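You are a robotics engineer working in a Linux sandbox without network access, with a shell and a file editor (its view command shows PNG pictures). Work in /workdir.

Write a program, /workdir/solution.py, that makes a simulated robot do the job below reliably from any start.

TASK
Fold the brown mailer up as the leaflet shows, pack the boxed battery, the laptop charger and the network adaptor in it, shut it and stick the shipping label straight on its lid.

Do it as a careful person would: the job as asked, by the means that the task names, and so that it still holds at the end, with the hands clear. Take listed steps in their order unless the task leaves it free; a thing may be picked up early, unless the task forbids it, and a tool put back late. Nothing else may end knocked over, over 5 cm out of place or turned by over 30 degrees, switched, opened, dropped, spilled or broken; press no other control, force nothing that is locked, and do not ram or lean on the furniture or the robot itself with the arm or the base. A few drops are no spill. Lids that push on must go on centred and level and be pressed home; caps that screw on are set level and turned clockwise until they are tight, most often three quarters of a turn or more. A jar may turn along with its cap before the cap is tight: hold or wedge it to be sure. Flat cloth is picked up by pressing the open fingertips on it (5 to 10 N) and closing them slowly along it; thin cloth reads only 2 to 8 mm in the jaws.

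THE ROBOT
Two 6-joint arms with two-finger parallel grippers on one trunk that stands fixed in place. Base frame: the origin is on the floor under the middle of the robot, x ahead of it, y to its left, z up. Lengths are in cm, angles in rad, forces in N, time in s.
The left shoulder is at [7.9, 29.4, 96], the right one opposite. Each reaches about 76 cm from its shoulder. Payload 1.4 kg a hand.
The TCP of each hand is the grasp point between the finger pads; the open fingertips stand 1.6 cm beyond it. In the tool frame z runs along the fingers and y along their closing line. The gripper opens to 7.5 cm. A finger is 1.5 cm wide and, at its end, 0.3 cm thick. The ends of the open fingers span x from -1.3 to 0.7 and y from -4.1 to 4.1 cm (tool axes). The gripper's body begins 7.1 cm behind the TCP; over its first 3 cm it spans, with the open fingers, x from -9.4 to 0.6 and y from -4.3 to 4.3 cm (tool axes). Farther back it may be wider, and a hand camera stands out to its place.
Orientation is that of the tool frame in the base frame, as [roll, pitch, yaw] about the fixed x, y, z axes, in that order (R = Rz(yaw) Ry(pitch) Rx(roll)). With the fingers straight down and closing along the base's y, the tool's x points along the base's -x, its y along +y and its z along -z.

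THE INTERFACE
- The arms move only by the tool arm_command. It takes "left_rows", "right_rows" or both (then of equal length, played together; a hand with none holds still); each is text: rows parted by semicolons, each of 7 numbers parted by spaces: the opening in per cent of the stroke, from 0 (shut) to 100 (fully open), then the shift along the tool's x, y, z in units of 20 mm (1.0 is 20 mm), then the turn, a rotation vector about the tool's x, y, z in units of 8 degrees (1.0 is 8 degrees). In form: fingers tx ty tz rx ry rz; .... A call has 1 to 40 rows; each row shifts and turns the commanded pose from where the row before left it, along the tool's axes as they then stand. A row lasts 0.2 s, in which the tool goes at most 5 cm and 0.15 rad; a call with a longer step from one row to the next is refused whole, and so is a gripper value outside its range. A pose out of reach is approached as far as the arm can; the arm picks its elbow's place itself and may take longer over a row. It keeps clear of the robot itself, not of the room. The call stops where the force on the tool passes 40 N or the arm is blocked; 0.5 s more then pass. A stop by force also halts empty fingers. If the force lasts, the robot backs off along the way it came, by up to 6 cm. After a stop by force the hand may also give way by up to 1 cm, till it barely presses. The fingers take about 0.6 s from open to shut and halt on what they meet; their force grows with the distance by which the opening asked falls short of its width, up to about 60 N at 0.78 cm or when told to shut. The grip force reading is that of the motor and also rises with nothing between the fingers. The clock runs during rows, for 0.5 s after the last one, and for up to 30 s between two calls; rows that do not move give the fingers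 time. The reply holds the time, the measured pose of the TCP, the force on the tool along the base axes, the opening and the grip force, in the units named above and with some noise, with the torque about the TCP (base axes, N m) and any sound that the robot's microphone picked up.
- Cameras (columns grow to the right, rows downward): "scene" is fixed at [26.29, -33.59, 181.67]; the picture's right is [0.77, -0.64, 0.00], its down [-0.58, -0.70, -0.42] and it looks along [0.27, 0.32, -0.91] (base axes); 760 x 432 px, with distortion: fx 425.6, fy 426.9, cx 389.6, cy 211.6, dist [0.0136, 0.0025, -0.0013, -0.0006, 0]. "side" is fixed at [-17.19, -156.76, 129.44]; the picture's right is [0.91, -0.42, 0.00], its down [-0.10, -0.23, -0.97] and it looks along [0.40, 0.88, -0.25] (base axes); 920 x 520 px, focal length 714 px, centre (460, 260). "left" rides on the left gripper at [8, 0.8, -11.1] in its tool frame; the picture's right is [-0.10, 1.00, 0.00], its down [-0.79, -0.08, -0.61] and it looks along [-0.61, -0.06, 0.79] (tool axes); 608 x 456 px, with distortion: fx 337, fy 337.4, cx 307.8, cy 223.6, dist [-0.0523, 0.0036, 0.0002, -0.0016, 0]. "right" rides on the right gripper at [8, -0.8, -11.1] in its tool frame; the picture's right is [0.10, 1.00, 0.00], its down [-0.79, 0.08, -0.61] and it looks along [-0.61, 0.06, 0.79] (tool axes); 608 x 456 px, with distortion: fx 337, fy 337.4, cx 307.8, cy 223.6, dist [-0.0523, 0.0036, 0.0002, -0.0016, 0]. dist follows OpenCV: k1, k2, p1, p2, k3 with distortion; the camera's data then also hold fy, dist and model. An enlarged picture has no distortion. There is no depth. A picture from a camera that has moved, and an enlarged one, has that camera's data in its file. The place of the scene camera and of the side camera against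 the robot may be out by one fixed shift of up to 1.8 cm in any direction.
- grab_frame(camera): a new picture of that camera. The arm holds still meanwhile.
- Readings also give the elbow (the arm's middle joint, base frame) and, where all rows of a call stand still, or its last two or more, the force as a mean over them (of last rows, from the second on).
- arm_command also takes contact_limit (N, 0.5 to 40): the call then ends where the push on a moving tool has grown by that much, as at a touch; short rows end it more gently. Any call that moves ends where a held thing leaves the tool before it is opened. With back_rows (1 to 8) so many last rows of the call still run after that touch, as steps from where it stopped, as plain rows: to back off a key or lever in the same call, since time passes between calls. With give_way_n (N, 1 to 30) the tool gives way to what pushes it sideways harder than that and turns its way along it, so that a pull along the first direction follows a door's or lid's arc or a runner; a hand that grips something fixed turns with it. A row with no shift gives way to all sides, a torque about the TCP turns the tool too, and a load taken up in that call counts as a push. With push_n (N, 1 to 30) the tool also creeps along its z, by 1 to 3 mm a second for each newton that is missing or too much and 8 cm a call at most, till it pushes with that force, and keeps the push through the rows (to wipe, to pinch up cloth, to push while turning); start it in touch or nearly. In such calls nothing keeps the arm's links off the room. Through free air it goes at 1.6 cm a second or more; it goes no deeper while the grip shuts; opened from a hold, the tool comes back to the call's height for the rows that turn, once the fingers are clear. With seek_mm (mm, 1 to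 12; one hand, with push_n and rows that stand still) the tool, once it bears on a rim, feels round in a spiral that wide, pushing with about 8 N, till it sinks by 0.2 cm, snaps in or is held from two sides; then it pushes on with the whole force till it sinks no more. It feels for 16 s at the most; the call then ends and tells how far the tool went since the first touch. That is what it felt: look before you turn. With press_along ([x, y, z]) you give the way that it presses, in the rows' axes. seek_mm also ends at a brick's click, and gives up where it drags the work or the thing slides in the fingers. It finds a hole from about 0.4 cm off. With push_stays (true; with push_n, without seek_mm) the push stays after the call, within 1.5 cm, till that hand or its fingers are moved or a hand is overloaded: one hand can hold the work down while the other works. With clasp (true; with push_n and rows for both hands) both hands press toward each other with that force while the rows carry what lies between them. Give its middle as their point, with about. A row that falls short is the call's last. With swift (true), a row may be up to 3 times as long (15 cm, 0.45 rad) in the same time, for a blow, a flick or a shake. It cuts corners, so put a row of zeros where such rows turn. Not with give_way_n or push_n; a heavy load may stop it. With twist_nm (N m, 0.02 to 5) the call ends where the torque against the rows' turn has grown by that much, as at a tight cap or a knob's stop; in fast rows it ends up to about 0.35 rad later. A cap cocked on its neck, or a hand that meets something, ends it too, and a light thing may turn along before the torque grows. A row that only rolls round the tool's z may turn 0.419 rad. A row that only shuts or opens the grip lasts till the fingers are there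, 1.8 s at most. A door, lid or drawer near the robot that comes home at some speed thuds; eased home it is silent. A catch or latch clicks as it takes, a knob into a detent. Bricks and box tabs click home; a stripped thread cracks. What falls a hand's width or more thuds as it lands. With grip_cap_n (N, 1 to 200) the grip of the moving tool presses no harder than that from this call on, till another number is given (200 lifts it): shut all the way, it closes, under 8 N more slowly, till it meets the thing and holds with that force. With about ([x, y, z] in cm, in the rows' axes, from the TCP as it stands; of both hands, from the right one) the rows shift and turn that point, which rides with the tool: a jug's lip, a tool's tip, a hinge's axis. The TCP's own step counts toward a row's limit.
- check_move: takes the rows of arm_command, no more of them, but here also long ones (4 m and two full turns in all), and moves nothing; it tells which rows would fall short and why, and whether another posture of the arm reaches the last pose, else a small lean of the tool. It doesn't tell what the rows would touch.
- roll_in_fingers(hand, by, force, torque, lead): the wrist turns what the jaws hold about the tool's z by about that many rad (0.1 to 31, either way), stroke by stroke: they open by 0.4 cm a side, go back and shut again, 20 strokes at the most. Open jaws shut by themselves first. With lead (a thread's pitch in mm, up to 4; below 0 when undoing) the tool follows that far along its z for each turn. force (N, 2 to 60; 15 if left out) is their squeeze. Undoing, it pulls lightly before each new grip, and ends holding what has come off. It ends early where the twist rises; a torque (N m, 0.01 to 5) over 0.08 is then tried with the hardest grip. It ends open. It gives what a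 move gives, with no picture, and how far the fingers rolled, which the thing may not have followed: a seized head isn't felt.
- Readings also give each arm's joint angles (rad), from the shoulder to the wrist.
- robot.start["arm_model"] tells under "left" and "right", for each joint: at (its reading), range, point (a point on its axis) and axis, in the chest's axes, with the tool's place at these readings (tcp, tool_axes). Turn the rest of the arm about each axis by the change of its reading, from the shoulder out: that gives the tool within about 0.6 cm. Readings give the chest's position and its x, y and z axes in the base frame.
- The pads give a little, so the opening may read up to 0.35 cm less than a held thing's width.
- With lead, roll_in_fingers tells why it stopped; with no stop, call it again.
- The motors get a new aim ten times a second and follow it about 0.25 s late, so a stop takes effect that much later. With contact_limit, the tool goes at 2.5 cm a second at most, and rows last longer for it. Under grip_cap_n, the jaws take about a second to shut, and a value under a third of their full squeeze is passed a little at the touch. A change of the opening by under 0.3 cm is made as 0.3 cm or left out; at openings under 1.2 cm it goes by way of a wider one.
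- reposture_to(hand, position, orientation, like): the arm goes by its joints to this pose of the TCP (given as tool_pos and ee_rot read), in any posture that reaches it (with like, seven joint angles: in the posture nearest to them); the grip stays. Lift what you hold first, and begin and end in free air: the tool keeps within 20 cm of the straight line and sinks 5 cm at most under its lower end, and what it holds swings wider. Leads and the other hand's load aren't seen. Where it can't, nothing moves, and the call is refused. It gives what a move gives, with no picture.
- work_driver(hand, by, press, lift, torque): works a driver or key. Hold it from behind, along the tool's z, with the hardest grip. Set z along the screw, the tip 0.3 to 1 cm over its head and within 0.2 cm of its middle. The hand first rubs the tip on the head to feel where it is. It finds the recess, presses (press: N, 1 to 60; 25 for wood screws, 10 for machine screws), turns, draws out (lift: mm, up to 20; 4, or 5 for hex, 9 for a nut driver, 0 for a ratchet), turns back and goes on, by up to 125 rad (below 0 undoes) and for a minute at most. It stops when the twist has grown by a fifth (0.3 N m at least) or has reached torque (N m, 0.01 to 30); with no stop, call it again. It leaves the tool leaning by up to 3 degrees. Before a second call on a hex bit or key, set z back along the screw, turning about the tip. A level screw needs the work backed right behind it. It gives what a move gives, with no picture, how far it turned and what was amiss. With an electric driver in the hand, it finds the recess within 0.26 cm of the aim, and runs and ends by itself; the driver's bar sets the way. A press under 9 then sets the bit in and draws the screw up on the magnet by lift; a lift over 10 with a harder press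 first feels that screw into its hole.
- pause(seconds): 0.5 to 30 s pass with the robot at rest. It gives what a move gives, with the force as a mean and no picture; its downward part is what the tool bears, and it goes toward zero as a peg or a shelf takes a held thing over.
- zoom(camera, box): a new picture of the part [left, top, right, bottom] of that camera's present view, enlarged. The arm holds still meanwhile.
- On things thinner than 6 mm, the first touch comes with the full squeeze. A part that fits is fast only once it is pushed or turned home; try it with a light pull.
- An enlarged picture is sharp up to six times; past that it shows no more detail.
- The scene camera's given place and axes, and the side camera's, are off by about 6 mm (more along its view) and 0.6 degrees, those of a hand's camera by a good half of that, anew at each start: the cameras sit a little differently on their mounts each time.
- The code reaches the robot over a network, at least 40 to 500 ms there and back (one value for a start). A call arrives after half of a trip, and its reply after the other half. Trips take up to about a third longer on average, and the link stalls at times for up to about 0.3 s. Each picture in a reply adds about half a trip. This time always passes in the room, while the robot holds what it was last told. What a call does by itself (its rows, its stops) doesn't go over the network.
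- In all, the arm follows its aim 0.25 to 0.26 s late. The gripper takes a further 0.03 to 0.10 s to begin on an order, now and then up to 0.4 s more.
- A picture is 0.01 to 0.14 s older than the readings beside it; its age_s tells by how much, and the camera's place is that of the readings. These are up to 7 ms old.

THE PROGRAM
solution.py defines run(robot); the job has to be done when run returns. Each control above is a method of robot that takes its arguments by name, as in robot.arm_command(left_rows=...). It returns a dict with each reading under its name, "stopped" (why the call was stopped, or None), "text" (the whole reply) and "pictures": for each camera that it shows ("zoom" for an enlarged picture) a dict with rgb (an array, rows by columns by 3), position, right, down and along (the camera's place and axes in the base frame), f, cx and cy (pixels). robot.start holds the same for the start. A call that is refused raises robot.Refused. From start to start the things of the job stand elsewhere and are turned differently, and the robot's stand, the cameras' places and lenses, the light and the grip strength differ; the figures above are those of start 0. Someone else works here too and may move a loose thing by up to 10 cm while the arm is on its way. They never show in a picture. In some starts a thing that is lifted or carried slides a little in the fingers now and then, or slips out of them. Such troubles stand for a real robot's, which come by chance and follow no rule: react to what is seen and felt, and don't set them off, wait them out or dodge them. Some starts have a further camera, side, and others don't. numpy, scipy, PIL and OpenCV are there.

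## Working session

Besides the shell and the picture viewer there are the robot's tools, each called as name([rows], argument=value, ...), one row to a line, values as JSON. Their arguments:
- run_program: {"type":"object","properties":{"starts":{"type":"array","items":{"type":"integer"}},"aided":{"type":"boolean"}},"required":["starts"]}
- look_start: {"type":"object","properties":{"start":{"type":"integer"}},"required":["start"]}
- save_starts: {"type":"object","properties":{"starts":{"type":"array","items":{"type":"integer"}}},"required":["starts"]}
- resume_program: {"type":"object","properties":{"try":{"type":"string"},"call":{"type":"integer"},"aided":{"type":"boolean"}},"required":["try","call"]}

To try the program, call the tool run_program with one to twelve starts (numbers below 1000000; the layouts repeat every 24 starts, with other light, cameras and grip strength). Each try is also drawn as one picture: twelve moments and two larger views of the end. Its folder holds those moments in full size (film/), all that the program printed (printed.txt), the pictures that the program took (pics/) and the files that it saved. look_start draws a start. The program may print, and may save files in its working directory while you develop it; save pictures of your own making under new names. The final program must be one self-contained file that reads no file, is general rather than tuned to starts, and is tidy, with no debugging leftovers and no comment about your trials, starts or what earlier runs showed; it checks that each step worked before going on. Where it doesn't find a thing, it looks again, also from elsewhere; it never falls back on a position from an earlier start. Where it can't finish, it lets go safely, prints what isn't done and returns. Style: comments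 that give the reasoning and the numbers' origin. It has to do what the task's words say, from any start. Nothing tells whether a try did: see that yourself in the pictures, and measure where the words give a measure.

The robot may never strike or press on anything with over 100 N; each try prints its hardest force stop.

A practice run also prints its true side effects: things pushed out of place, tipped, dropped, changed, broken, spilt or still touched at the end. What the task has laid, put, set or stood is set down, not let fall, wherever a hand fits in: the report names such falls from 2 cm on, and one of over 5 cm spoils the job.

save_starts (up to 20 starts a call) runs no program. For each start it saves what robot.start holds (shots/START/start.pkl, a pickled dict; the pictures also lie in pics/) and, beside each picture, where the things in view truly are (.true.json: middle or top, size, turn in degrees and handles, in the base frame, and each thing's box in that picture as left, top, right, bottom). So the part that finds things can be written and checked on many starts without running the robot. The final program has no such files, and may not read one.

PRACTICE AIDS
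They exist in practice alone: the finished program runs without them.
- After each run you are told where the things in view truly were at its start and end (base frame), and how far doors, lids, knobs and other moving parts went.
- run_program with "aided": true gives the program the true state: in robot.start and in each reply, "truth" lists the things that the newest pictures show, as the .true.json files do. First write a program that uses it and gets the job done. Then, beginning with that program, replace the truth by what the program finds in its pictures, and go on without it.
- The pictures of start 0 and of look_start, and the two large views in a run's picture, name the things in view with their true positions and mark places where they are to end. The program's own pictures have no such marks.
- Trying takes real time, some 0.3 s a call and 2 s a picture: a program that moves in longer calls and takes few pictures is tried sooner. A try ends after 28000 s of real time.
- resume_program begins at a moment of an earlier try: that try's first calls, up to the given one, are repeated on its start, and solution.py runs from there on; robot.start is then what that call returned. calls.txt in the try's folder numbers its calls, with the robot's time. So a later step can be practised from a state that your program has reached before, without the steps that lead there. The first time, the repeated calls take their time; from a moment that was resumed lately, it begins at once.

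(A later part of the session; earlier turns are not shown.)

```bash
cd /workdir; ls; ls src exp dev; wc -l src/* exp/*; cat dev/b; cat dev/log
```

```text
build.py
dev
exp
pics
runs
shots
solution.py
src
start0
dev:
b
cal6.pkl
calfit.py
calmodel.py
calsave.py
dry.py
hand.py
kin0.py
last
lib.py
log
opt.py
ov.py
p1.py
plan.py
probe.py
py
rect.py
sheet.py
stiff.py
tops.py
util.py

exp:
base.py
cal.py
cal4.py
dbg.py
e.py
fold.py

src:
10_geom.py
20_mailer.py
25_body.py
30_motion.py
35_plan.py
  115 src/10_geom.py
   98 src/20_mailer.py
   81 src/25_body.py
  146 src/30_motion.py
   66 src/35_plan.py
  154 exp/base.py
   24 exp/cal.py
    6 exp/cal4.py
   80 exp/dbg.py
    1 exp/e.py
   35 exp/fold.py
  806 total
#!/bin/bash
cd /workdir; python3 build.py exp/dbg.py exp/cal4.py exp/base.py exp/e.py "$@" && python3 dev/dry.py 4 ${POSE:-42.1 1.4 -89} 2>&1 | grep -v trunk | grep "!!\|Error\|, in [a-z]" | uniq -c | tail -12
#!/bin/bash
cd /workdir; cat $(dev/last)/log.txt | grep -v 'trunk' | sed 's/  */ /g; s/\[ /[/g; s/ \]/]/g' | cut -c1-${1:-220}
```

```bash
cd /workdir; cat src/10_geom.py src/20_mailer.py src/25_body.py
```

```text
import itertools
import math
import re

import cv2
import numpy as np
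from scipy.optimize import least_squares
from scipy.spatial import ConvexHull
from scipy.spatial.distance import cdist
from scipy.spatial.transform import Rotation

# ---------------------------------------------------------------------------
# Geometry helpers. Lengths are in cm; poses are 4 x 4 matrices.
# ---------------------------------------------------------------------------
SIDES = ("left", "right")
UP = np.array([0.0, 0.0, 1.0])
rad = math.radians


def unit(v):
    v = np.asarray(v, float)
    return v / np.linalg.norm(v)


def rot(vector):
    return cv2.Rodrigues(np.asarray(vector, float))[0]


def rotvec(R):
    return Rotation.from_matrix(R).as_rotvec()


def pose(R=None, p=(0, 0, 0)):
    T = np.eye(4)
    if R is not None:
        T[:3, :3] = R
    T[:3, 3] = p
    return T


def inv(T):
    return pose(T[:3, :3].T, -T[:3, :3].T @ T[:3, 3])


def apply(T, points):
    return np.asarray(points, float) @ T[:3, :3].T + T[:3, 3]


def shifted(T, d):
    return pose(T[:3, :3], T[:3, 3] + np.asarray(d, float))


def blend(A, B, t):
    turn = rotvec(A[:3, :3].T @ B[:3, :3])
    return pose(A[:3, :3] @ rot(turn * t), A[:3, 3] * (1 - t) + B[:3, 3] * t)


def wrap(a):
    return (a + math.pi) % (2 * math.pi) - math.pi


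def frame(z, x):
    """Tool axes with the fingers along z and the tool's x as near to x as that allows."""
    z = unit(z)
    y = unit(np.cross(z, x))
    return np.column_stack([np.cross(y, z), y, z])


# ---------------------------------------------------------------------------
# Arm kinematics: robot.start["arm_model"] turned back to zero readings. The
# left arm's joints 1, 5 and 6 count the other way round; here both arms use
# the right arm's signs, and joint 5 is counted from its middle.
# ---------------------------------------------------------------------------
SHOULDER = {"left": np.array([6.0, 30.0, 96.0]), "right": np.array([6.0, -30.0, 96.0])}
LINKS = np.array([[0, 0, 0], [2.0, 0, 0], [0, 0, 26.4], [-6.0, 0, 24.5], [0, 0, 7.4], [0, 0, 0]])
JOINT_AXES = np.array([[0, 0, 1], [0, 1, 0], [0, 1, 0], [0, 1, 0], [1, 0, 0], [0, 0, 1]], float)
WRIST_TO_TCP = np.array([4.4, 0.0, 16.63])
JOINT_LOW = np.array([-2.58, -1.536, 0.035, -1.536, -1.536, -2.059])
JOINT_HIGH = np.array([2.58, 2.059, 3.054, 1.536, 1.536, 2.059])


def joints_of(reply, side):
    q = reply[side + "_joint angles"]
    s = 1 if side == "right" else -1
    return np.array([s * q[0], q[1], q[3], q[4], s * (q[5] - math.pi / 2), s * q[6]])


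def chain(side, q):
    """The frames of the six links and, last, of the tool."""
    T, frames = pose(p=SHOULDER[side]), []
    for link, axis, angle in zip(LINKS, JOINT_AXES, q):
        T = T @ pose(rot(axis * angle), link)
        frames.append(T)
    return frames + [T @ pose(p=WRIST_TO_TCP)]


def solve_arm(side, T):
    """Elbow-up joint angles for a tool pose, and how much room (rad) the tightest joint has left."""
    w = T[:3, 3] - T[:3, :3] @ WRIST_TO_TCP - SHOULDER[side]
    q1 = math.atan2(w[1], w[0])
    c, s = math.cos(q1), math.sin(q1)
    M = np.array([[c, s, 0], [-s, c, 0], [0, 0, 1]]) @ T[:3, :3]
    q5 = -math.asin(min(1.0, max(-1.0, M[1, 2])))
    pitch = math.atan2(M[0, 2], M[2, 2]) % (2 * math.pi)
    q6 = math.atan2(M[1, 0], M[1, 1])
    r = math.hypot(w[0], w[1]) - LINKS[1, 0] - LINKS[4, 2] * math.sin(pitch)
    h = w[2] - LINKS[4, 2] * math.cos(pitch)
    upper, fore = LINKS[2, 2], math.hypot(LINKS[3, 0], LINKS[3, 2])
    bend = (r * r + h * h - upper ** 2 - fore ** 2) / (2 * upper * fore)
    elbow = math.acos(min(1.0, max(-1.0, bend)))
    q2 = math.atan2(r, h) - math.atan2(fore * math.sin(elbow), upper + fore * math.cos(elbow))
    q3 = elbow - math.atan2(LINKS[3, 0], LINKS[3, 2])
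    q = np.array([q1, q2, q3, pitch - q2 - q3, q5, q6])
    # A nearly straight elbow counts as a limit too: there the arm has no reach to spare.
    return q, min((q - JOINT_LOW).min(), (JOINT_HIGH - q).min(), (0.97 - bend) * 3)


# ---------------------------------------------------------------------------
# The mailer. Its own frame lies on the table under the middle of its bottom
# panel: X along its length, Y from the front wall to the lid, Z up. Outlines
# are those of the flat die-cut blank, measured in enlarged pictures.
# ---------------------------------------------------------------------------
TABLE_Z = 74.0
BOARD = 0.3


def mirrored(points):
    return [(-x, y) for x, y in points[::-1]]


def both_halves(points):
    return points + mirrored(points)


def die_line():
    """name -> (parent, point on the crease, its axis, outline); a positive turn folds a panel up."""
    panels = {
        "bottom": (None, (0, 0), (0, 0), both_halves([(10.32, -4.9), (10.32, 4.9)])),
        "front": ("bottom", (0, -4.9), (-1, 0), both_halves([(9.98, -12.12), (9.98, -4.9)])),
        "back": ("bottom", (0, 4.9), (1, 0), both_halves([(9.98, 4.9), (9.98, 12.2)])),
        "lid": ("back", (0, 12.2), (1, 0), both_halves([(9.22, 12.2), (9.22, 21.68)])),
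        "flap": ("lid", (0, 21.68), (1, 0), both_halves(
            [(8.68, 21.68), (8.68, 26.15), (8.52, 26.98), (8.05, 27.67), (7.33, 28.14), (6.5, 28.3)])),
    }
    ear = [(9.98, 5.23), (13.94, 5.23), (14.35, 5.64), (14.35, 10.36), (11.87, 11.83), (9.98, 11.98)]
    ends = {
        "front ear": ("front", 9.98, [(x, -y) for x, y in ear[::-1]]),
        "back ear": ("back", 9.98, ear),
        "outer": ("bottom", 10.32, [(10.32, -4.9), (10.8, -5.02), (17.62, -5.02), (17.62, 5.02),
                                    (10.8, 5.02), (10.32, 4.9)]),
        "top": ("outer", 17.62, [(17.62, -4.62), (18.31, -4.62), (18.31, 4.62), (17.62, 4.62)]),
        "inner": ("top", 18.31, [(18.31, -4.62), (25.22, -4.32), (25.22, 4.32), (18.31, 4.62)]),
        "wing": ("lid", 9.22, [(9.22, 12.46), (10.24, 12.56), (11.28, 12.93), (12.34, 13.47), (13.4, 14.27),
                               (14.42, 15.23), (15.48, 16.48), (15.48, 18.77), (9.22, 21.0)]),
    }
    for name, (parent, x, outline) in ends.items():
        for side, s in (("left", -1), ("right", 1)):
            up = parent if parent in panels else side + " " + parent
            panels[side + " " + name] = (up, (s * x, 0), (0, -s), outline if s > 0 else mirrored(outline))
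    return panels


PANELS = die_line()
CREASES = [name for name in PANELS if name != "bottom"]


def panel_frames(angles):
    """Where each panel's flat coordinates lie in the mailer's frame, for crease angles in degrees."""
    frames = {"bottom": pose(p=(0, 0, BOARD / 2))}
    for name in CREASES:
        parent, point, axis, _ = PANELS[name]
        R = rot(np.array([*axis, 0.0]) * rad(angles.get(name, 0.0)))
        p = np.array([*point, 0.0])
        frames[name] = frames[parent] @ pose(R, p - R @ p)
    return frames


# ---------------------------------------------------------------------------
# Pictures
# ---------------------------------------------------------------------------
class View:
    """A picture with its camera: T is the camera's pose (x right, y down, z along)."""

    def __init__(self, picture):
        self.rgb = np.asarray(picture["rgb"])
        axes = np.column_stack([picture["right"], picture["down"], picture["along"]])
        u, _, vt = np.linalg.svd(axes)
        self.T = pose(u @ vt, picture["position"])
        self.f = np.array([picture["f"], picture.get("fy", picture["f"])], float)
        self.c = np.array([picture["cx"], picture["cy"]], float)
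        self.dist = np.array(picture.get("dist", np.zeros(5)), float)
        self.size = np.array(self.rgb.shape[1::-1])

    def project(self, points, T=None):
        P = apply(inv(self.T if T is None else T), points)
        n = P[..., :2] / np.maximum(P[..., 2:], 1e-3)
        k1, k2, p1, p2, _ = self.dist
        x, y = n[..., 0], n[..., 1]
        r2 = np.minimum(x * x + y * y, 3.0)
        k = 1 + k1 * r2 + k2 * r2 * r2
        d = np.stack([x * k + 2 * p1 * x * y + p2 * (r2 + 2 * x * x),
                      y * k + p1 * (r2 + 2 * y * y) + 2 * p2 * x * y], -1)
        return d * self.f + self.c

    def rays(self, pixels, T=None):
        K = np.array([[self.f[0], 0, self.c[0]], [0, self.f[1], self.c[1]], [0, 0, 1]])
        pixels = np.asarray(pixels, float)
        n = cv2.undistortPoints(pixels.reshape(-1, 1, 2), K, self.dist).reshape(pixels.shape)
        return np.concatenate([n, np.ones_like(n[..., :1])], -1) @ (self.T if T is None else T)[:3, :3].T

    def on_plane(self, pixels, z):
        d = self.rays(pixels)
        return self.T[:3, 3] + d * ((z - self.T[2, 3]) / d[..., 2:])


# ---------------------------------------------------------------------------
# The robot's shape as balls (x, y, z, radius), for keeping clear of things
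# ---------------------------------------------------------------------------
def ball_row(a, b, radius, gap=None):
    a, b = np.array(a, float), np.array(b, float)
    n = math.ceil(np.linalg.norm(b - a) / (gap or radius)) + 1
    return np.column_stack([np.linspace(a, b, n), np.full(n, radius)])


def finger_balls():
    """One finger with its pad at y = 0: a triangular plate that thickens toward the hand."""
    rows = []
    for z in (1.45, 1.0, 0.5, 0.0, -0.6, -1.2, -2.0, -2.8, -3.6, -4.4, -5.3):
        r = np.interp(z, (-5.7, -1.2, 1.6), (2.5, 0.7, 0.3)) / 2
        back = np.interp(z, (-5.5, -3.9, 1.6), (-9.4, -5.5, -0.5))
        rows.append(ball_row((0.65 - r, r, z), (back + r, r, z), r, max(0.6, 1.5 * r)))
    return np.vstack(rows)


FINGER = finger_balls()
PALM = np.vstack([ball_row((-0.6, y, -7.6), (-8.2, y, -7.6), 1.35, 1.9) for y in (-3.1, -1.0, 1.0, 3.1)]
                 + [ball_row((-4.4, 0, -10.5), (-4.4, 0, -14.5), 3.2, 2.0),
                    ball_row((-8.6, 0, -9.8), (-8.6, 0, -10.2), 1.5),
                    ball_row((-1.0, 0, -11.5), (7.0, 0, -11.5), 0.8, 1.2)])


def hand_balls(side, opening):
    """In the tool's frame; opening in per cent."""
    one = FINGER + (0, opening * 0.0375, 0, 0)
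    camera = [[8.5, 0.8 if side == "left" else -0.8, -11.6, 2.0]]
    return np.vstack([one, one * (1, -1, 1, 1), PALM, camera])


def placed(T, balls):
    return np.column_stack([apply(T, balls[:, :3]), balls[:, 3]])


WRIST = np.vstack([ball_row((0, 0, -1.5), (0, 0, 0), 3.4), ball_row((-3.0, 0, 0), (-7.0, 0, 0), 3.3)])
WRIST_LINK = np.vstack([ball_row((0, -1.5, 0), (0, 1.5, 0), 3.8), ball_row((-2.5, 0, 2.0), (-4.5, 0, 5.0), 3.0)])
FOREARM = ball_row((-6.0, 0, 3.0), (-6.0, 0, 22.0), 3.4)


def arm_balls(side, T, opening):
    """Hand, wrist and forearm in the base frame."""
    frames = chain(side, solve_arm(side, T)[0])
    wrist = pose(frames[3][:3, :3], frames[4][:3, 3])
    return np.vstack([placed(T, hand_balls(side, opening)), placed(wrist, WRIST),
                      placed(frames[3], WRIST_LINK), placed(frames[2], FOREARM)])


def gap_between(a, b):
    return (cdist(a[:, :3], b[:, :3]) - a[:, 3:] - b[:, 3]).min()


def gaps_to_mailer(balls, frames, names=PANELS):
    """The least gap between balls (in the mailer's frame) and each panel; all outlines are convex."""
    gaps = {}
    for name in names:
        P = apply(inv(frames[name]), balls[:, :3])
        normals, offsets = OUTLINE_PLANES[name]
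        beside = np.maximum((P[:, :2] @ normals.T - offsets).max(1), 0)
        gaps[name] = (np.hypot(beside, np.maximum(abs(P[:, 2]) - BOARD / 2, 0)) - balls[:, 3]).min()
    return gaps


def outline_planes(outline):
    hull = ConvexHull(outline).equations
    return hull[:, :2], -hull[:, 2]


OUTLINE_PLANES = {name: outline_planes(panel[3]) for name, panel in PANELS.items()}


def gap_to_trunk(balls):
    """The slab that carries the arms and the arms' feet, as large as check_move takes them."""
    x, y, z, r = balls.T
    slab = np.hypot(np.maximum(x - 16, 0), np.maximum(np.maximum(z - 86, 78 - z), 0))
    foot = np.hypot(np.maximum(np.hypot(x - 6, abs(y) - 30) - 13, 0), np.maximum(np.maximum(z - 94, 80 - z), 0))
    return (np.minimum(slab, foot) - r).min()
```

```bash
cd /workdir; cat src/30_motion.py src/35_plan.py
```

```text
STIFFNESS = np.array([80.0, 80.0, 80.0, 10.0, 10.0, 10.0])
TIP = np.array([0.0, 0.0, 1.6])


def jacobian(side, q):
    """Metres that the fingertips move for a radian of each joint."""
    frames = chain(side, q)
    tip = apply(frames[-1], TIP)
    return np.column_stack([np.cross(F[:3, :3] @ axis, tip - F[:3, 3]) / 100 for F, axis in zip(frames, JOINT_AXES)])


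class Calibration:
    """How an arm truly stands: zero errors of its joints, a small shift and tilt of its foot,
    and the seat of its camera."""

    def __init__(self, side, x=None):
        x = np.zeros(17) if x is None else x
        self.side, self.x, self.offsets = side, x, x[:6]
        S = pose(p=SHOULDER[side])
        self.foot = S @ pose(rot([x[6], x[7], 0]), x[8:11]) @ inv(S)
        self.seat = pose(rot(x[11:14]), x[14:17])

    def true_pose(self, T):
        return self.foot @ chain(self.side, solve_arm(self.side, T)[0] + self.offsets)[-1]

    def joints(self, T):
        return solve_arm(self.side, inv(self.foot) @ T)[0] - self.offsets

    def command(self, T, push=None):
        q = self.joints(T)
        if push is not None:
            q = q + jacobian(self.side, q).T @ push / STIFFNESS
        return chain(self.side, np.clip(q, JOINT_LOW + 0.02, JOINT_HIGH - 0.02))[-1]


class Robot:
    def __init__(self, robot):
        self.robot = robot
        self.reply = robot.start
        self.cal = {s: Calibration(s) for s in SIDES}
        self.cmd = {s: self.read(s) for s in SIDES}
        self.goal = dict(self.cmd)
        self.push = {s: np.zeros(3) for s in SIDES}
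        self.grip = {s: 100.0 for s in SIDES}

    def read(self, side):
        R = Rotation.from_euler("xyz", self.reply[side + "_ee_rot"]).as_matrix()
        return pose(R, self.reply[side + "_tool_pos"])

    def at(self, side):
        return self.cal[side].true_pose(self.read(side))

    def aim(self, side):
        return self.goal[side]

    def set_cal(self, side, cal):
        self.cal[side] = cal
        self.goal[side] = cal.true_pose(self.cmd[side])

    def force(self, side):
        return np.array(self.reply[side + "_contact_force"])

    def felt(self, side):
        q = solve_arm(side, self.read(side))[0]
        torque = (solve_arm(side, self.cmd[side])[0] - q) * STIFFNESS
        w = 1 / np.array([0.3, 0.3, 0.3, 0.07, 0.07, 0.07])
        return np.linalg.lstsq(jacobian(side, q).T * w[:, None], torque * w, rcond=None)[0]

    def steps(self, side, goals, speed, grip=None):
        out, A, F = [], self.goal[side], self.push[side]
        g = self.grip[side] if grip is None else grip
        for goal in goals:
            B, G, *rest = goal if isinstance(goal, tuple) else (goal, np.zeros(3))
            h = rest[0] if rest else g
            G = np.asarray(G, float)
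            n = max(np.linalg.norm(B[:3, 3] - A[:3, 3]) / (speed * 0.2), np.linalg.norm(G - F) / 2.5, abs(h - g) / 12,
                    np.linalg.norm(rotvec(A[:3, :3].T @ B[:3, :3])) / min(0.12, 0.03 + speed * 0.01), 1)
            n = math.ceil(n - 1e-6)
            out += [(blend(A, B, (k + 1) / n), F + (G - F) * (k + 1) / n, g + (h - g) * (k + 1) / n) for k in range(n)]
            A, F, g = B, G, h
        return out

    def play(self, plans, carrying=False, **options):
        n = max(len(p) for p in plans.values())
        plans = {s: p + [p[-1]] * (n - len(p)) for s, p in plans.items()}
        for s, p in plans.items():
            room = min(solve_arm(s, row[0])[1] for row in p)
            if room < 0.06:
                print('!! tight', s, round(room, 2), min((solve_arm(s, row[0]) for row in p), key=lambda a: a[1])[0])
        track = {s: plans.get(s, [(self.goal[s], 0, self.grip[s])] * n) for s in SIDES}
        gap = min(gap_between(*(arm_balls(s, track[s][k][0], track[s][k][2]) for s in SIDES)) for k in range(0, n, 2))
        for s, p in plans.items():
            g = min(gap_to_trunk(arm_balls(s, row[0], row[2])) for row in p)
            if g < 1:
                print('!! trunk', s, round(g, 1))
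        if gap < 2:
            print('!! hands', round(gap, 1))
        todo = [{s: p[k] for s, p in plans.items()} for k in range(n)]
        while todo:
            rows, index = {s: [] for s in todo[0]}, []
            for k, step in enumerate(todo):
                goals = {s: self.cal[s].command(T, F) for s, (T, F, _) in step.items()}
                # The interface takes 5 cm and 0.15 rad a row; a longer step is cut up.
                parts = math.ceil(max(max(np.linalg.norm(D[:3, 3]) / 4.5, np.linalg.norm(rotvec(D[:3, :3])) / 0.14, 1)
                                      for D in (inv(self.cmd[s]) @ C for s, C in goals.items())))
                if index and len(index) + parts > 40:
                    break
                for s, C in goals.items():
                    first = self.cmd[s]
                    for i in range(parts):
                        mid = blend(first, C, (i + 1) / parts)
                        D = inv(self.cmd[s]) @ mid
                        row = [step[s][2], *(D[:3, 3] / 2.0), *(rotvec(D[:3, :3]) / rad(8))]
                        rows[s].append(" ".join("%.5f" % v for v in row))
                        self.cmd[s] = mid
                    self.goal[s], self.push[s], self.grip[s] = step[s]
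                index += [k] * parts
            self.reply = self.robot.arm_command(**{s + "_rows": ";".join(r) for s, r in rows.items()}, **options)
            if "short" in self.reply["text"]:
                print('!! short', [l for l in self.reply["text"].split(chr(10)) if 'short' in l])
            stopped = self.reply["stopped"]
            if not stopped:
                todo = todo[index[-1] + 1:]
                continue
            # A stop sets the command of both arms back to where they stand.
            idle = {s: (self.goal[s], self.push[s], self.grip[s]) for s in SIDES}
            for s in SIDES:
                self.cmd[s], self.goal[s], self.push[s] = self.read(s), self.at(s), np.zeros(3)
            if "left the tool" not in stopped or carrying:
                return stopped
            print('   (left the tool)', stopped[:40])
            row = re.search(r"row (\d+)", stopped)
            done = index[min(int(row.group(1)), len(index)) - 1] if row else index[-1]
            todo = [{**idle, **step} for step in todo[done:]]
        return None

    def move(self, side, goals, speed=15, grip=None, **options):
        if not isinstance(goals, list):
            goals = [goals]
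        return self.play({side: self.steps(side, goals, speed, grip)}, **options)

    def picture(self, camera):
        self.last = self.robot.grab_frame(camera=camera)
        return self.last["pictures"][camera]


# ---------------------------------------------------------------------------
# Choosing how to hold a hand
# ---------------------------------------------------------------------------
def ori(tx, ty, az):
    """Tool axes in the mailer's frame: the fingers point down, swung tx degrees toward +X and ty toward +Y;
    the camera stands toward the front (az = 0), the right (90) or the left (-90)."""
    return rot([rad(ty), -rad(tx), 0]) @ frame(-UP, [math.sin(rad(az)), -math.cos(rad(az)), 0])


def H(B, p, Rm, tip=TIP):
    return B @ pose(Rm, np.array(p, float) - Rm @ tip)


def margins(side, B, T, opening, frames=None, other=None, tip=TIP, skip=(), zone=2.0):
    room = solve_arm(side, T)[1]
    if room < 0:
        return dict(room=room * 20 - 1)
    balls = arm_balls(side, T, opening)
    m = dict(room=room * 20, trunk=gap_to_trunk(balls))
    d = np.minimum(*(np.linalg.norm(balls[:, :3] - apply(T, tip * (1, s, 1)), axis=1) for s in (1, -1)))
    near = placed(inv(B), balls[d > zone])
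    w = np.minimum(d[d > zone] / 8, 1)
    m["table"] = ((near[:, 2] - near[:, 3]) / w).min()
    for fr in frames or ():
        for n in fr:
            if n not in skip:
                P = apply(inv(fr[n]), near[:, :3])
                N, o = OUTLINE_PLANES[n]
                g = np.hypot(np.maximum((P[:, :2] @ N.T - o).max(1), 0), np.maximum(abs(P[:, 2]) - .15, 0))
                m[n] = min(m.get(n, 99), ((g - near[:, 3]) / w).min())
    if other is not None:
        m["other"] = gap_between(balls, other) - 1
    return m


def swept(side, poses, opening):
    balls = np.vstack([arm_balls(side, T, opening) for T in poses])
    return balls[np.unique(np.round(balls / (1.5, 1.5, 1.5, 0.7)), axis=0, return_index=True)[1]]


def choose(side, B, path, opening, tx=range(-60, 61, 15), ty=range(-30, 76, 15), az=range(-180, 180, 30),
           other=None, tip=TIP, skip=(), cap=2.5, ok=None, top=1, zone=2.0):
    """path: (point, [angles, ...]) pairs."""
    path = [(p, [panel_frames(a) for a in states]) for p, states in path]
    order = [0, len(path) - 1] + list(range(1, len(path) - 1)) if len(path) > 1 else [0]
    found, floor = [], -3
    for option in itertools.product(tx, ty, az):
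        Rm = ori(*option)
        if ok and not ok(Rm):
            continue
        worst, total = (99, ""), 0
        for i in order:
            m = margins(side, B, H(B, path[i][0], Rm, tip), opening, path[i][1], other, tip, skip, zone)
            k = min(m, key=m.get)
            worst = min(worst, (m[k], "%s@%d" % (k, i)))
            total += sum(min(v - cap - 3, 0) for v in m.values()) / len(path)
            if worst[0] < floor:
                break
        else:
            found.append((min(worst[0], cap) + 0.01 * total, worst, option))
            floor = max(floor, min(worst[0], cap) - (0.3 if top == 1 else 1.5))
    found.sort(reverse=True)
    print("   choose", side, [(f[2], round(float(f[1][0]), 1), f[1][1]) for f in found[:top]])
    return ori(*found[0][2])
```

```bash
cd /workdir; cat exp/dbg.py exp/cal4.py exp/base.py exp/e.py
```

```text
import pickle
np.set_printoptions(precision=2,suppress=True,linewidth=220)
def truth(reply):
    return {t['name'].replace('brown mailer ',''):t for t in reply['truth']}
def true_box(reply):
    m=truth(reply)['brown mailer']
    return pose(rot(UP*rad(m['yaw'])),[m['centre'][0],m['centre'][1],74.0])
def angs(reply):
    t=truth(reply); m=t.get('brown mailer',{})
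    return '%s %s %s | '%(' '.join(map(str,m.get('centre',[]))),m.get('yaw'),m.get('tilt'))+' '.join('%s%s%.0f'%(''.join(w[0] for w in n.split()),'=' if n in t else '~',v) for n,v in sorted(SEEN.items()) if abs(v)>1.5 and (not SHOW or any(w in n for w in SHOW)))
TIP=np.array([0,0,1.6])
def hand(B,p,z,x,tip=TIP):
    Rm=frame(z,x); return B@pose(Rm,np.array(p,float)-Rm@tip)
def say(R,B,side,tag='',tip=TIP):
    T=inv(B)@R.at(side); A=inv(B)@R.aim(side)
    print(tag,side[0],'t=%.0f'%R.reply['clock'],np.round(apply(T,tip),1),'err',np.round(apply(T,tip)-apply(A,tip),1),'F',np.round(R.felt(side)@B[:3,:3],1),R.reply['stopped'] or '',[l for l in R.reply['text'].split(chr(10)) if 'sound' in l or 'click' in l or 'hear' in l] or '', '|',angs(R.reply) if 'truth' in R.reply else '')
def shot(R,B,cam='scene',p=(0,4,3),r=30):
    v=View(R.robot.start['pictures'][cam]) if not hasattr(R,'views') else R.views[cam]
    P=apply(B,p); c=v.project(P); h=r*v.f[0]/np.linalg.norm(P-v.T[:3,3])
    R.last=R.robot.zoom(camera=cam,box=[float(max(0,c[0]-h)),float(max(0,c[1]-h*.57)),float(min(v.size[0],c[0]+h)),float(min(v.size[1],c[1]+h*.57))])
    return R.last['pictures']['zoom']
import builtins
_log=[]
def print(*a,**k):
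    with open('log.txt','a') as f: builtins.print(*a,file=f)
def ang(R,n): return SEEN.get(n,77.7)
import base64
RESUME=None
SEEN={}; SHOW=[]
def note(r):
    if 'truth' not in r: return
    t=truth(r); SEEN.update({n:v['now'] for n,v in t.items() if 'now' in v})
    if 'brown mailer' not in t: return
    Rb=true_box(r)[:3,:3]
    for w,sg in (('front',-1),('back',1)):
        if w+' wall' in t: continue
        for sd,k in SG.items():
            n='%s %s ear'%(sd,w)
            if n in t:
                a=np.array(t[n]['axis'])@Rb*(-k)*sg; SEEN[w+' wall']=np.degrees(np.arctan2(a[2],a[1]*sg)); break
        else:
            if w=='back' and 'lid' in t:
                p=apply(inv(true_box(r)),t['lid']['pivot']); SEEN['back wall']=np.degrees(np.arctan2(p[2]-.15,p[1]-4.9))
class Counting:
    def __init__(s,robot,n=0): s._r=robot; s.n=n; s.start=robot.start; s.Refused=robot.Refused
    def __getattr__(s,name):
        f=getattr(s._r,name)
        def g(**k):
            r=f(**k); s.n+=1
            note(r)
            snd=[l for l in r['text'].replace('. ',chr(10)).split(chr(10)) if any(w in l.lower() for w in ('sound','click','thud','crack','heard'))]
            if snd: print('   SOUND',s.n,snd)
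            return r
        return g
def steps_run(robot,steps):
    robot=Counting(robot); R=setup(robot); names=[f.__name__ for f in steps]; first=0
    if RESUME:
        st=pickle.loads(base64.b64decode(RESUME)); robot.n=st['n']; first=names.index(st['done'])+1
        R.cmd,R.goal,R.push,R.grip,R.mem=st['state']; SEEN.update(st.get('seen',{})); R.views={c:View(p) for c,p in st['cams'].items()}; cams=st['cams']
    else:
        R.mem={}; cams={c:{**robot.start['pictures'][c],'rgb':np.zeros(np.shape(robot.start['pictures'][c]['rgb'])[:2]+(0,))} for c in ('scene','side')}; R.views={c:View(p) for c,p in cams.items()}
    SEEN.update({n:v['now'] for n,v in truth(robot.start).items() if 'now' in v and (n not in SEEN)} if 'truth' in robot.start else {})
    for f in steps[first:]:
        print('==',f.__name__); r=f(R)
        pickle.dump(dict(seen=SEEN,n=robot.n,done=f.__name__,state=(R.cmd,R.goal,R.push,R.grip,R.mem),cams=cams),open('state_%s.pkl'%f.__name__,'wb'))
        if r is False: break
def box(R):
    t=truth(R.reply)
    if 'brown mailer' in t: R.mem['B']=true_box(R.reply)
    B=R.mem['B']; return B,(lambda *f: B[:3,:3]@np.array(f,float))
SG={'left':-1,'right':1}
def both(R,fn,speed=15,grip=None):
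    return R.play({s:R.steps(s,fn(s,SG[s]),speed,grip) for s in SIDES})
def hold(R,side,p,Rm,force=20,grip=0,above=6):
    B,V=box(R); p=np.array(p,float)
    R.move(side,H(B,p+[0,0,above],Rm),grip=grip)
    R.move(side,[H(B,p+[0,0,1.5],Rm)],speed=10)
    R.move(side,[H(B,p,Rm),(H(B,p,Rm),V(0,0,-force))],speed=4); say(R,B,side,'hold')
def unhold(R,side,up=8):
    R.move(side,[R.aim(side),shifted(R.aim(side),[0,0,up])],speed=10)
CAL4={'left': [0.007178, -0.005386, 0.001911, -0.032505, 0.001529, 0.059013, 0.009718, -0.003599, -1.090844, -0.58031, 0.047185, -0.005429, -0.001093, -0.000427, 0.026776, -0.15672, 0.258585], 'right': [0.022128, -0.00105, 0.009754, 0.00716, 0.051494, 0.03613, -0.004564, -0.013216, 0.483411, 0.033682, -0.319354, -0.006355, -0.000543, -0.000936, 0.162349, 0.173508, 0.134904]}
SCENE4=[[0.999958, 0.009143, 0.000422, -0.09654], [-0.009136, 0.999843, -0.015171, 2.639678], [-0.000561, 0.015166, 0.999885, -0.567703], [0.0, 0.0, 0.0, 1.0]]
def setup(robot):
    R=Robot(robot)
    for s in SIDES: R.set_cal(s,Calibration(s,np.array(CAL4[s])))
    return R
def pull(R):
    B,V=box(R); G=pose(rot(UP*rad(-90)),[42.3,-1,74])
    P=lambda B,k,y,z: hand(B,[k*17,y,z],[0,.25,-1],[k,-.3,0])
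    both(R,lambda s,k:[P(B,k,6.5,5)],grip=0)
    both(R,lambda s,k:[P(B,k,6.5,.3),(P(B,k,6.5,.1),V(0,0,-2))],4)
    both(R,lambda s,k:[(P(blend(B,G,t),k,5.3,.1),V(0,-2.2,-2)) for t in (0,.25,.5,.75,1)],4)
    both(R,lambda s,k:[P(G,k,6.5,.5),P(G,k,6.5,8)],8); say(R,G,'right')
def resync(R,side):
    T=R.read(side); R.reply=R.robot.reposture_to(hand=side,position=[float(v) for v in T[:3,3]],orientation=[float(v) for v in Rotation.from_matrix(T[:3,:3]).as_euler('xyz')])
    R.cmd[side]=T; R.goal[side]=R.cal[side].true_pose(T); R.push[side]=np.zeros(3)
def arc(a,r,X,off=.45): return np.array([X,-4.9-r*np.cos(rad(a))-off*np.sin(rad(a)),max(.15,.15+r*np.sin(rad(a))-off*np.cos(rad(a)))])
def keyed(keys):
    ks=sorted(keys); v=np.array([keys[k] for k in ks],float)
    return lambda a: ori(*[np.interp(a,ks,v[:,i]) for i in range(3)])
class Push:
    def __init__(s,R,side,B,crease,panel,point,keys,moment,rest=None,tip=TIP,floor=.25):
        s.__dict__.update(locals()); s.ori=keyed(keys); s.rest=rest or {}
        _,p,ax,_=PANELS[crease]; s.r=abs(np.cross([*ax,0],np.array(point)-[*p,0])[2])
    def geo(s,a):
        F=panel_frames({**s.rest,s.crease:a})[s.panel]; p=apply(F,s.point); p[2]=max(p[2],s.floor); return p,F[:3,2]
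    def at(s,a,k=1.,out=0):
        p,n=s.geo(a); return (H(s.B,p-n*out,s.ori(a),s.tip),s.B[:3,:3]@n*k*s.moment/s.r)
    def now(s,a0):
        t=apply(inv(s.B)@s.R.at(s.side),s.tip); A=np.arange(a0-60,a0+30,.5)
        return A[np.argmin([abs((t-s.geo(a)[0])@s.geo(a)[1]) for a in A])]
    def go(s,a0,a1,k0=1,k1=1,speed=8,**o):
        n=max(1,int(abs(a1-a0)/6)); s.R.move(s.side,[s.at(a0+(a1-a0)*i/n,k0+(k1-k0)*i/n) for i in range(n+1)],speed=speed,**o)
    def apex(s,a,k=1):
        for i in range(3):
            e=a-s.now(a); say(s.R,s.B,s.side,'apex %.0f e %.1f k %.2f'%(a,e,k),s.tip)
            if e<2: break
            k+=min(rad(e)*s.r*2.2*s.r/s.moment,1.); s.R.move(s.side,[s.at(a,k)])
        return k
def crack(R):
    B,V=box(R)
    op=40; Rm=ori(0,8,-90); tip=np.array([0.,-op*.0375*np.sign(Rm[1,1]),1.6]); X=-4
    P=lambda y,z: H(B,[X,y,z],Rm,tip)
    E=lambda a,r=17.02: P(4.9-r*np.cos(rad(a)),r*np.sin(rad(a))+.05)
    R.move('left',P(-13,8),grip=op)
    hold(R,'right',[2,8,.3],ori(-35,10,10),20)
    push=6
    for attempt in range(3):
        R.move('left',[P(-13,2)])
        R.move('left',[P(-13,.05),(P(-13,.05),V(0,0,-2.5)),(E(0),V(0,push+1,-2.5))],speed=3); say(R,B,'left','',tip)
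        F=lambda a: (lambda c,s: V(0,push*c+2*s,2*c-push*s))(np.cos(rad(a)),np.sin(rad(a)))
        R.move('left',[(E(a),F(a)) for a in range(3,46,3)],speed=8); say(R,B,'left',45,tip)
        ok=np.linalg.norm(apply(R.at('left'),tip)-apply(E(45),tip))<1.5
        R.move('left',[E(45),E(25,19),P(-14.5,4)],speed=8); say(R,B,'left','off',tip)
        if ok: break
def front(R):
    B,V=box(R); X=-5; Rm=ori(16,35,-90)
    R.move('left',[H(B,[X,-13.8,3],Rm),H(B,[X,-13.8,.5],Rm)],grip=0,speed=8)
    R.move('left',[H(B,[X,-10.6,.5],Rm)],speed=4); say(R,B,'left','in')
    unhold(R,'right',4); say(R,B,'left','free')
    hold(R,'right',[1,0,.3],ori(-11,3,17),20,above=5); B,V=box(R); say(R,B,'left','held')
    P=Push(R,'left',B,'front','front',(X,-4.9-5.6,-.5),{0:(16,35,-90),90:(22,40,-90)},26)
    P.go(5,30,.5,1.2,speed=5); say(R,B,'left',30)
    P.go(30,60,1.2,1,speed=5); say(R,B,'left',60)
    P.go(60,90); k=P.apex(90)
    P.go(90,35,k,0); say(R,B,'left','back')
    unhold(R,'right',3); hold(R,'right',[2,3.8,.3],ori(-21,3,0),20,above=3)
def M(k,p): return np.array(p,float)*(k,1,1)
def O(k,tx,ty,az): return ori(k*tx,ty,k*az)
def wait(R,t): R.reply=R.robot.pause(seconds=t)
def wg(R,side): return 'w%.2f g%.0f'%(R.reply[side+'_gripper_width'],R.reply[side+'_grip_force'])
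def other(side): return 'left' if side=='right' else 'right'
def walls(R):
    return {n:ang(R,n+' wall') for n in ('front','back')}
def lidpush(R,side,B):
    k=SG[side]; return Push(R,side,B,'back','flap',(k*8.7,24.5,-.9),{a:(-k*x,y,-k*z) for a,(x,y,z) in {12:(42,34,15),60:(62,22,15),100:(55,5,15)}.items()},28,tip=np.array([.3,0,-1.2]))
def back(R):
    B,V=box(R)
    unhold(R,'right',3); hold(R,'right',[7,0.5,.3],ori(-35,8,80),20,above=3); B,V=box(R)
    P=lidpush(R,'left',B); T=P.at(9,0)[0]
    R.move('left',[H(B,[-16,-5,14],ori(30,30,0)),shifted(T,V(-6,-2,7)),shifted(T,V(-5,0,0))])
    R.move('left',[T],speed=4)
    P.go(9,30,0,1,10); P.go(30,70,1,1,12); say(R,B,'left',70,P.tip)
    P.go(70,35,1,0,15)
    R.move('right',[R.aim('right'),shifted(R.aim('right'),V(3,0,3))])
    B,V=box(R); hold(R,'right',[20.5,0,.3],ori(-40,0,90),25,100,above=3); B,V=box(R); P.B=B
    P.go(35,90,0,1,15); P.go(90,105,speed=15)
    def at(a,l,n,x,y,key,Mo,mu=0):
        F=panel_frames({'back':a,'lid':l})[n]; return H(B,apply(F,(x,y,-.5)),ori(*key)),B[:3,:3]@(F[:3,2]-mu*F[:3,1])*Mo/(y-4.9)
    R.move('left',[at(*w) for w in ((104,10,'flap',-6.5,23.5,(42,-8,15),30),(112,8,'lid',-6,19.5,(37,-12,15),30,.4),(122,4,'lid',-5,15,(33,-12,15),30,.4),(131,0,'back',-3,11.6,(28,-12,15),30,.4),(138,0,'back',-3,11.4,(28,-8,15),50),(144,0,'back',-3,11.4,(28,-4,15),90))],speed=8)
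    wait(R,4); say(R,B,'left','apex')
    R.move('left',[at(130,0,'back',-3,11.4,(28,-8,15),20),at(112,0,'lid',-5,15,(33,-12,15),10),at(95,0,'flap',-6.5,23.5,(42,-8,15),3),at(78,0,'flap',-8,23.5,(55,0,15),0)],speed=12); say(R,B,'left','back')
    R.move('left',[shifted(R.aim('left'),V(-10,0,0)),H(B,[-18,-3,16],ori(40,10,0)),H(B,[-12,-10,12],ori(20,20,-60))])
def over(R):
    B,V=box(R); X=4
    P=Push(R,'left',B,'front','front',(X,-4.9-6,-.5),{0:(16,35,-90),90:(22,40,-90)},24)
    R.move('left',[H(B,(X-3,-13,9),ori(16,20,-90)),H(B,(X,-14,1.5),P.ori(0)),P.at(15,0)[0]])
    P.go(15,90,0,1,12); P.go(90,133,1,1.3,12); P.go(133,143,1.3,3.3); wait(R,4); say(R,B,'left','apex')
    P.go(143,70,2,0,15); say(R,B,'left','back')
    R.move('left',[H(B,[X,-10,11],P.ori(90)),park(B,-1)]); unhold(R,'right',6)
def park(B,k): return H(B,M(k,[22,-5,16]),O(k,-30,15,45))
def pinch(R,side,force=15):
    k=SG[side]; B,V=box(R); a=walls(R)['front']
    Rm=rot([rad(90-a),0,0])@O(k,-20,0,90); p=apply(panel_frames({'front':a})['front'],(k*6,-4.9-4.2,0))
    T=H(B,p,Rm)
    R.move(side,[park(B,k),shifted(T,V(k*1,-.5,6)),T],grip=55)
    R.move(side,[T]*4,grip=0,grip_cap_n=200)
    C=B@pose(p=(0,-4.9,.15)); T=C@pose(rot([-rad(88-a),0,0]))@inv(C)@T
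    R.move(side,[(T,V(0,0,-force))]); say(R,B,side,'pinch '+wg(R,side))
def unpinch(R,side):
    k=SG[side]; B,V=box(R); T=R.aim(side)
    R.move(side,[T]); R.move(side,[T]*3,grip=45); R.move(side,[shifted(T,V(k,-.5,6)),park(B,k)])
def ears(R,side):
    k=SG[side]
    for which,y,key in (('front',-1,(-58,15,-10)),('back',1,(-55,35,-30))):
        B,V=box(R); name='%s %s ear'%(side,which); key=(k*key[0],key[1],k*key[2]); w=walls(R)
        P=Push(R,side,B,name,name,(k*13.1,y*6.8,-.6),{0:key},9,rest=w)
        T=P.at(-25,0)[0]
        R.move(side,[shifted(T,V(k*6,0,6)),shifted(T,V(k*3,0,1)),T],grip=0)
        P.go(-25,20,0,1,6); P.go(20,90,speed=6)
        if y>0: P.rest={**w,'back':70}
        P.go(90,138,speed=6); wait(R,3); say(R,B,side,138)
        P.go(138,70,1,0,10); R.move(side,[shifted(R.aim(side),V(k*6,0,3))]); say(R,B,side,'off')
def ears1(R): pinch(R,'right'); ears(R,'left')
def ears2(R): unpinch(R,'right'); pinch(R,'left'); ears(R,'right')
def upright(R,side):
    k=SG[side]; B,V=box(R); P=lidpush(R,side,B); T=P.at(52,0)[0]
    R.move(side,[H(B,M(k,(25,2,19)),O(k,-50,15,-10)),shifted(T,V(k*9,0,0)),T],grip=0); P.go(52,96,0,.6,15); say(R,B,side,'upright',P.tip); P.go(96,72,.5,0,15)
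    R.move(side,[shifted(R.aim(side),V(k*10,0,0)),H(B,M(k,(26,0,16)),O(k,-52,20,-8))]); say(R,B,side,'rest')
def wallat(B,side,o,t,op,key,f=1.,Y=-1.2):
    k=SG[side]; F=panel_frames({side+' outer':o,side+' top':t/2,side+' inner':t/2})[side+' inner']; p=apply(F,(k*np.interp(t,(10,60),(23.3,22.6)),Y,-.5)); p[2]=max(p[2],.5); Rm=O(k,*key)
    return H(B,p,Rm,np.array([0,-op*.0375*k*np.sign(Rm[0,1]),1.6])),B[:3,:3]@F[:3,2]*f,op
def side_up(R,side):
    k=SG[side]; o=other(side); B,V=box(R); T=R.aim(o); k0=(-52,20,-8); T0=wallat(B,side,0,0,0,k0,Y=-2)[0]
    R.move(side,[shifted(T0,V(k*5,0,5)),shifted(T0,V(k*5,0,0))],grip=0)
    R.move(o,[T,shifted(T,(0,0,3.8))],speed=6); say(R,B,o,'lifted')
    R.move(side,[T0],speed=10)
    R.move(o,[T,(T,V(0,0,-15))],speed=5); B,V=box(R)
    R.move(side,[wallat(B,side,a,0,0,k0,1.3,-2) for a in range(5,96,10)],speed=8); wait(R,2); say(R,B,side,95)
    R.move(side,[wallat(B,side,a,0,0,k0,0,-2) for a in range(85,34,-10)],speed=15); R.move(side,[H(B,M(k,(27,-2,12)),O(k,*k0))]); say(R,B,side,'off')
def roll(R,side):
    k=SG[side]; B,V=box(R); Y=2.5
    R.move(side,[wallat(B,side,a,0,0,(-52,28,-8),0,.8) for a in (30,40)]+[wallat(B,side,a,5,0,(-52,28+(a-45)/10,-8),1.3,.8) for a in range(55,96,10)],speed=10); say(R,B,side,95)
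    KEY=lambda t:(np.interp(t,(10,90),(-52,-20)),np.interp(t,(10,90),(33,38)),np.interp(t,(10,90),(-8,0)))
    R.move(side,[wallat(B,side,90,t,min(100,(t-10)*2.5),KEY(t),2.5,np.interp(t,(10,90),(.8,2))) for t in range(10,101,10)],speed=6); say(R,B,side,'t100',np.array([0,3.75,1.6]))
    def at(phi,r,F,w=None,tx=0):
        X=9.63-r*np.cos(rad(phi))-.15*np.sin(rad(phi)); z=7.45-r*np.sin(rad(phi))+.15*np.cos(rad(phi)); w=10.47-X if w is None else w
        Rm=O(k,tx,40,0); return H(B,(k*X,Y,z),Rm,np.array([0,-w/2*k*np.sign(Rm[0,1]),1.6])),V(k*F[0],0,F[1]),w/.075
    R.move(side,[at(15,4.5,(0,-3),6,-10),at(25,4.4,(-1,-4),5)]+[at(*a) for a in ((45,4.6,(-2,-4)),(58,5.,(-2,-3)),(70,5.,(-1,-2)),(80,4.9,(0,0)))],speed=3); say(R,B,side,wg(R,side))
    T=at(90,4.9,(0,0))[0]
    R.move(side,[T]*6,grip=0,grip_cap_n=25); say(R,B,side,'shut '+wg(R,side))
    T=at(90,6,(0,0))[0]
    R.move(side,[(T,V(0,0,-20))]*6,grip=0,grip_cap_n=6); say(R,B,side,'press '+wg(R,side))
    R.move(side,[(T,V(0,0,-20))]*4,grip=20); say(R,B,side,'20 '+wg(R,side))
    R.move(side,[T]*3,grip=40,grip_cap_n=200); say(R,B,side,'40 '+wg(R,side))
    R.move(side,[shifted(T,T[:3,2]*-9),park(B,k)]); say(R,B,side,'away')
def up1(R): side_up(R,'right')
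def up2(R): unpinch(R,'left'); pinch(R,'right'); side_up(R,'left'); upright(R,'left')
def roll1(R): roll(R,'left')
def roll2(R): unpinch(R,'right'); pinch(R,'left'); roll(R,'right'); unpinch(R,'left'); B,V=box(R); shot(R,B,'scene',(0,0,5),20); say(R,B,'right','end')
def run(robot): steps_run(robot,[ears2,up1,up2,roll1,roll2])
```

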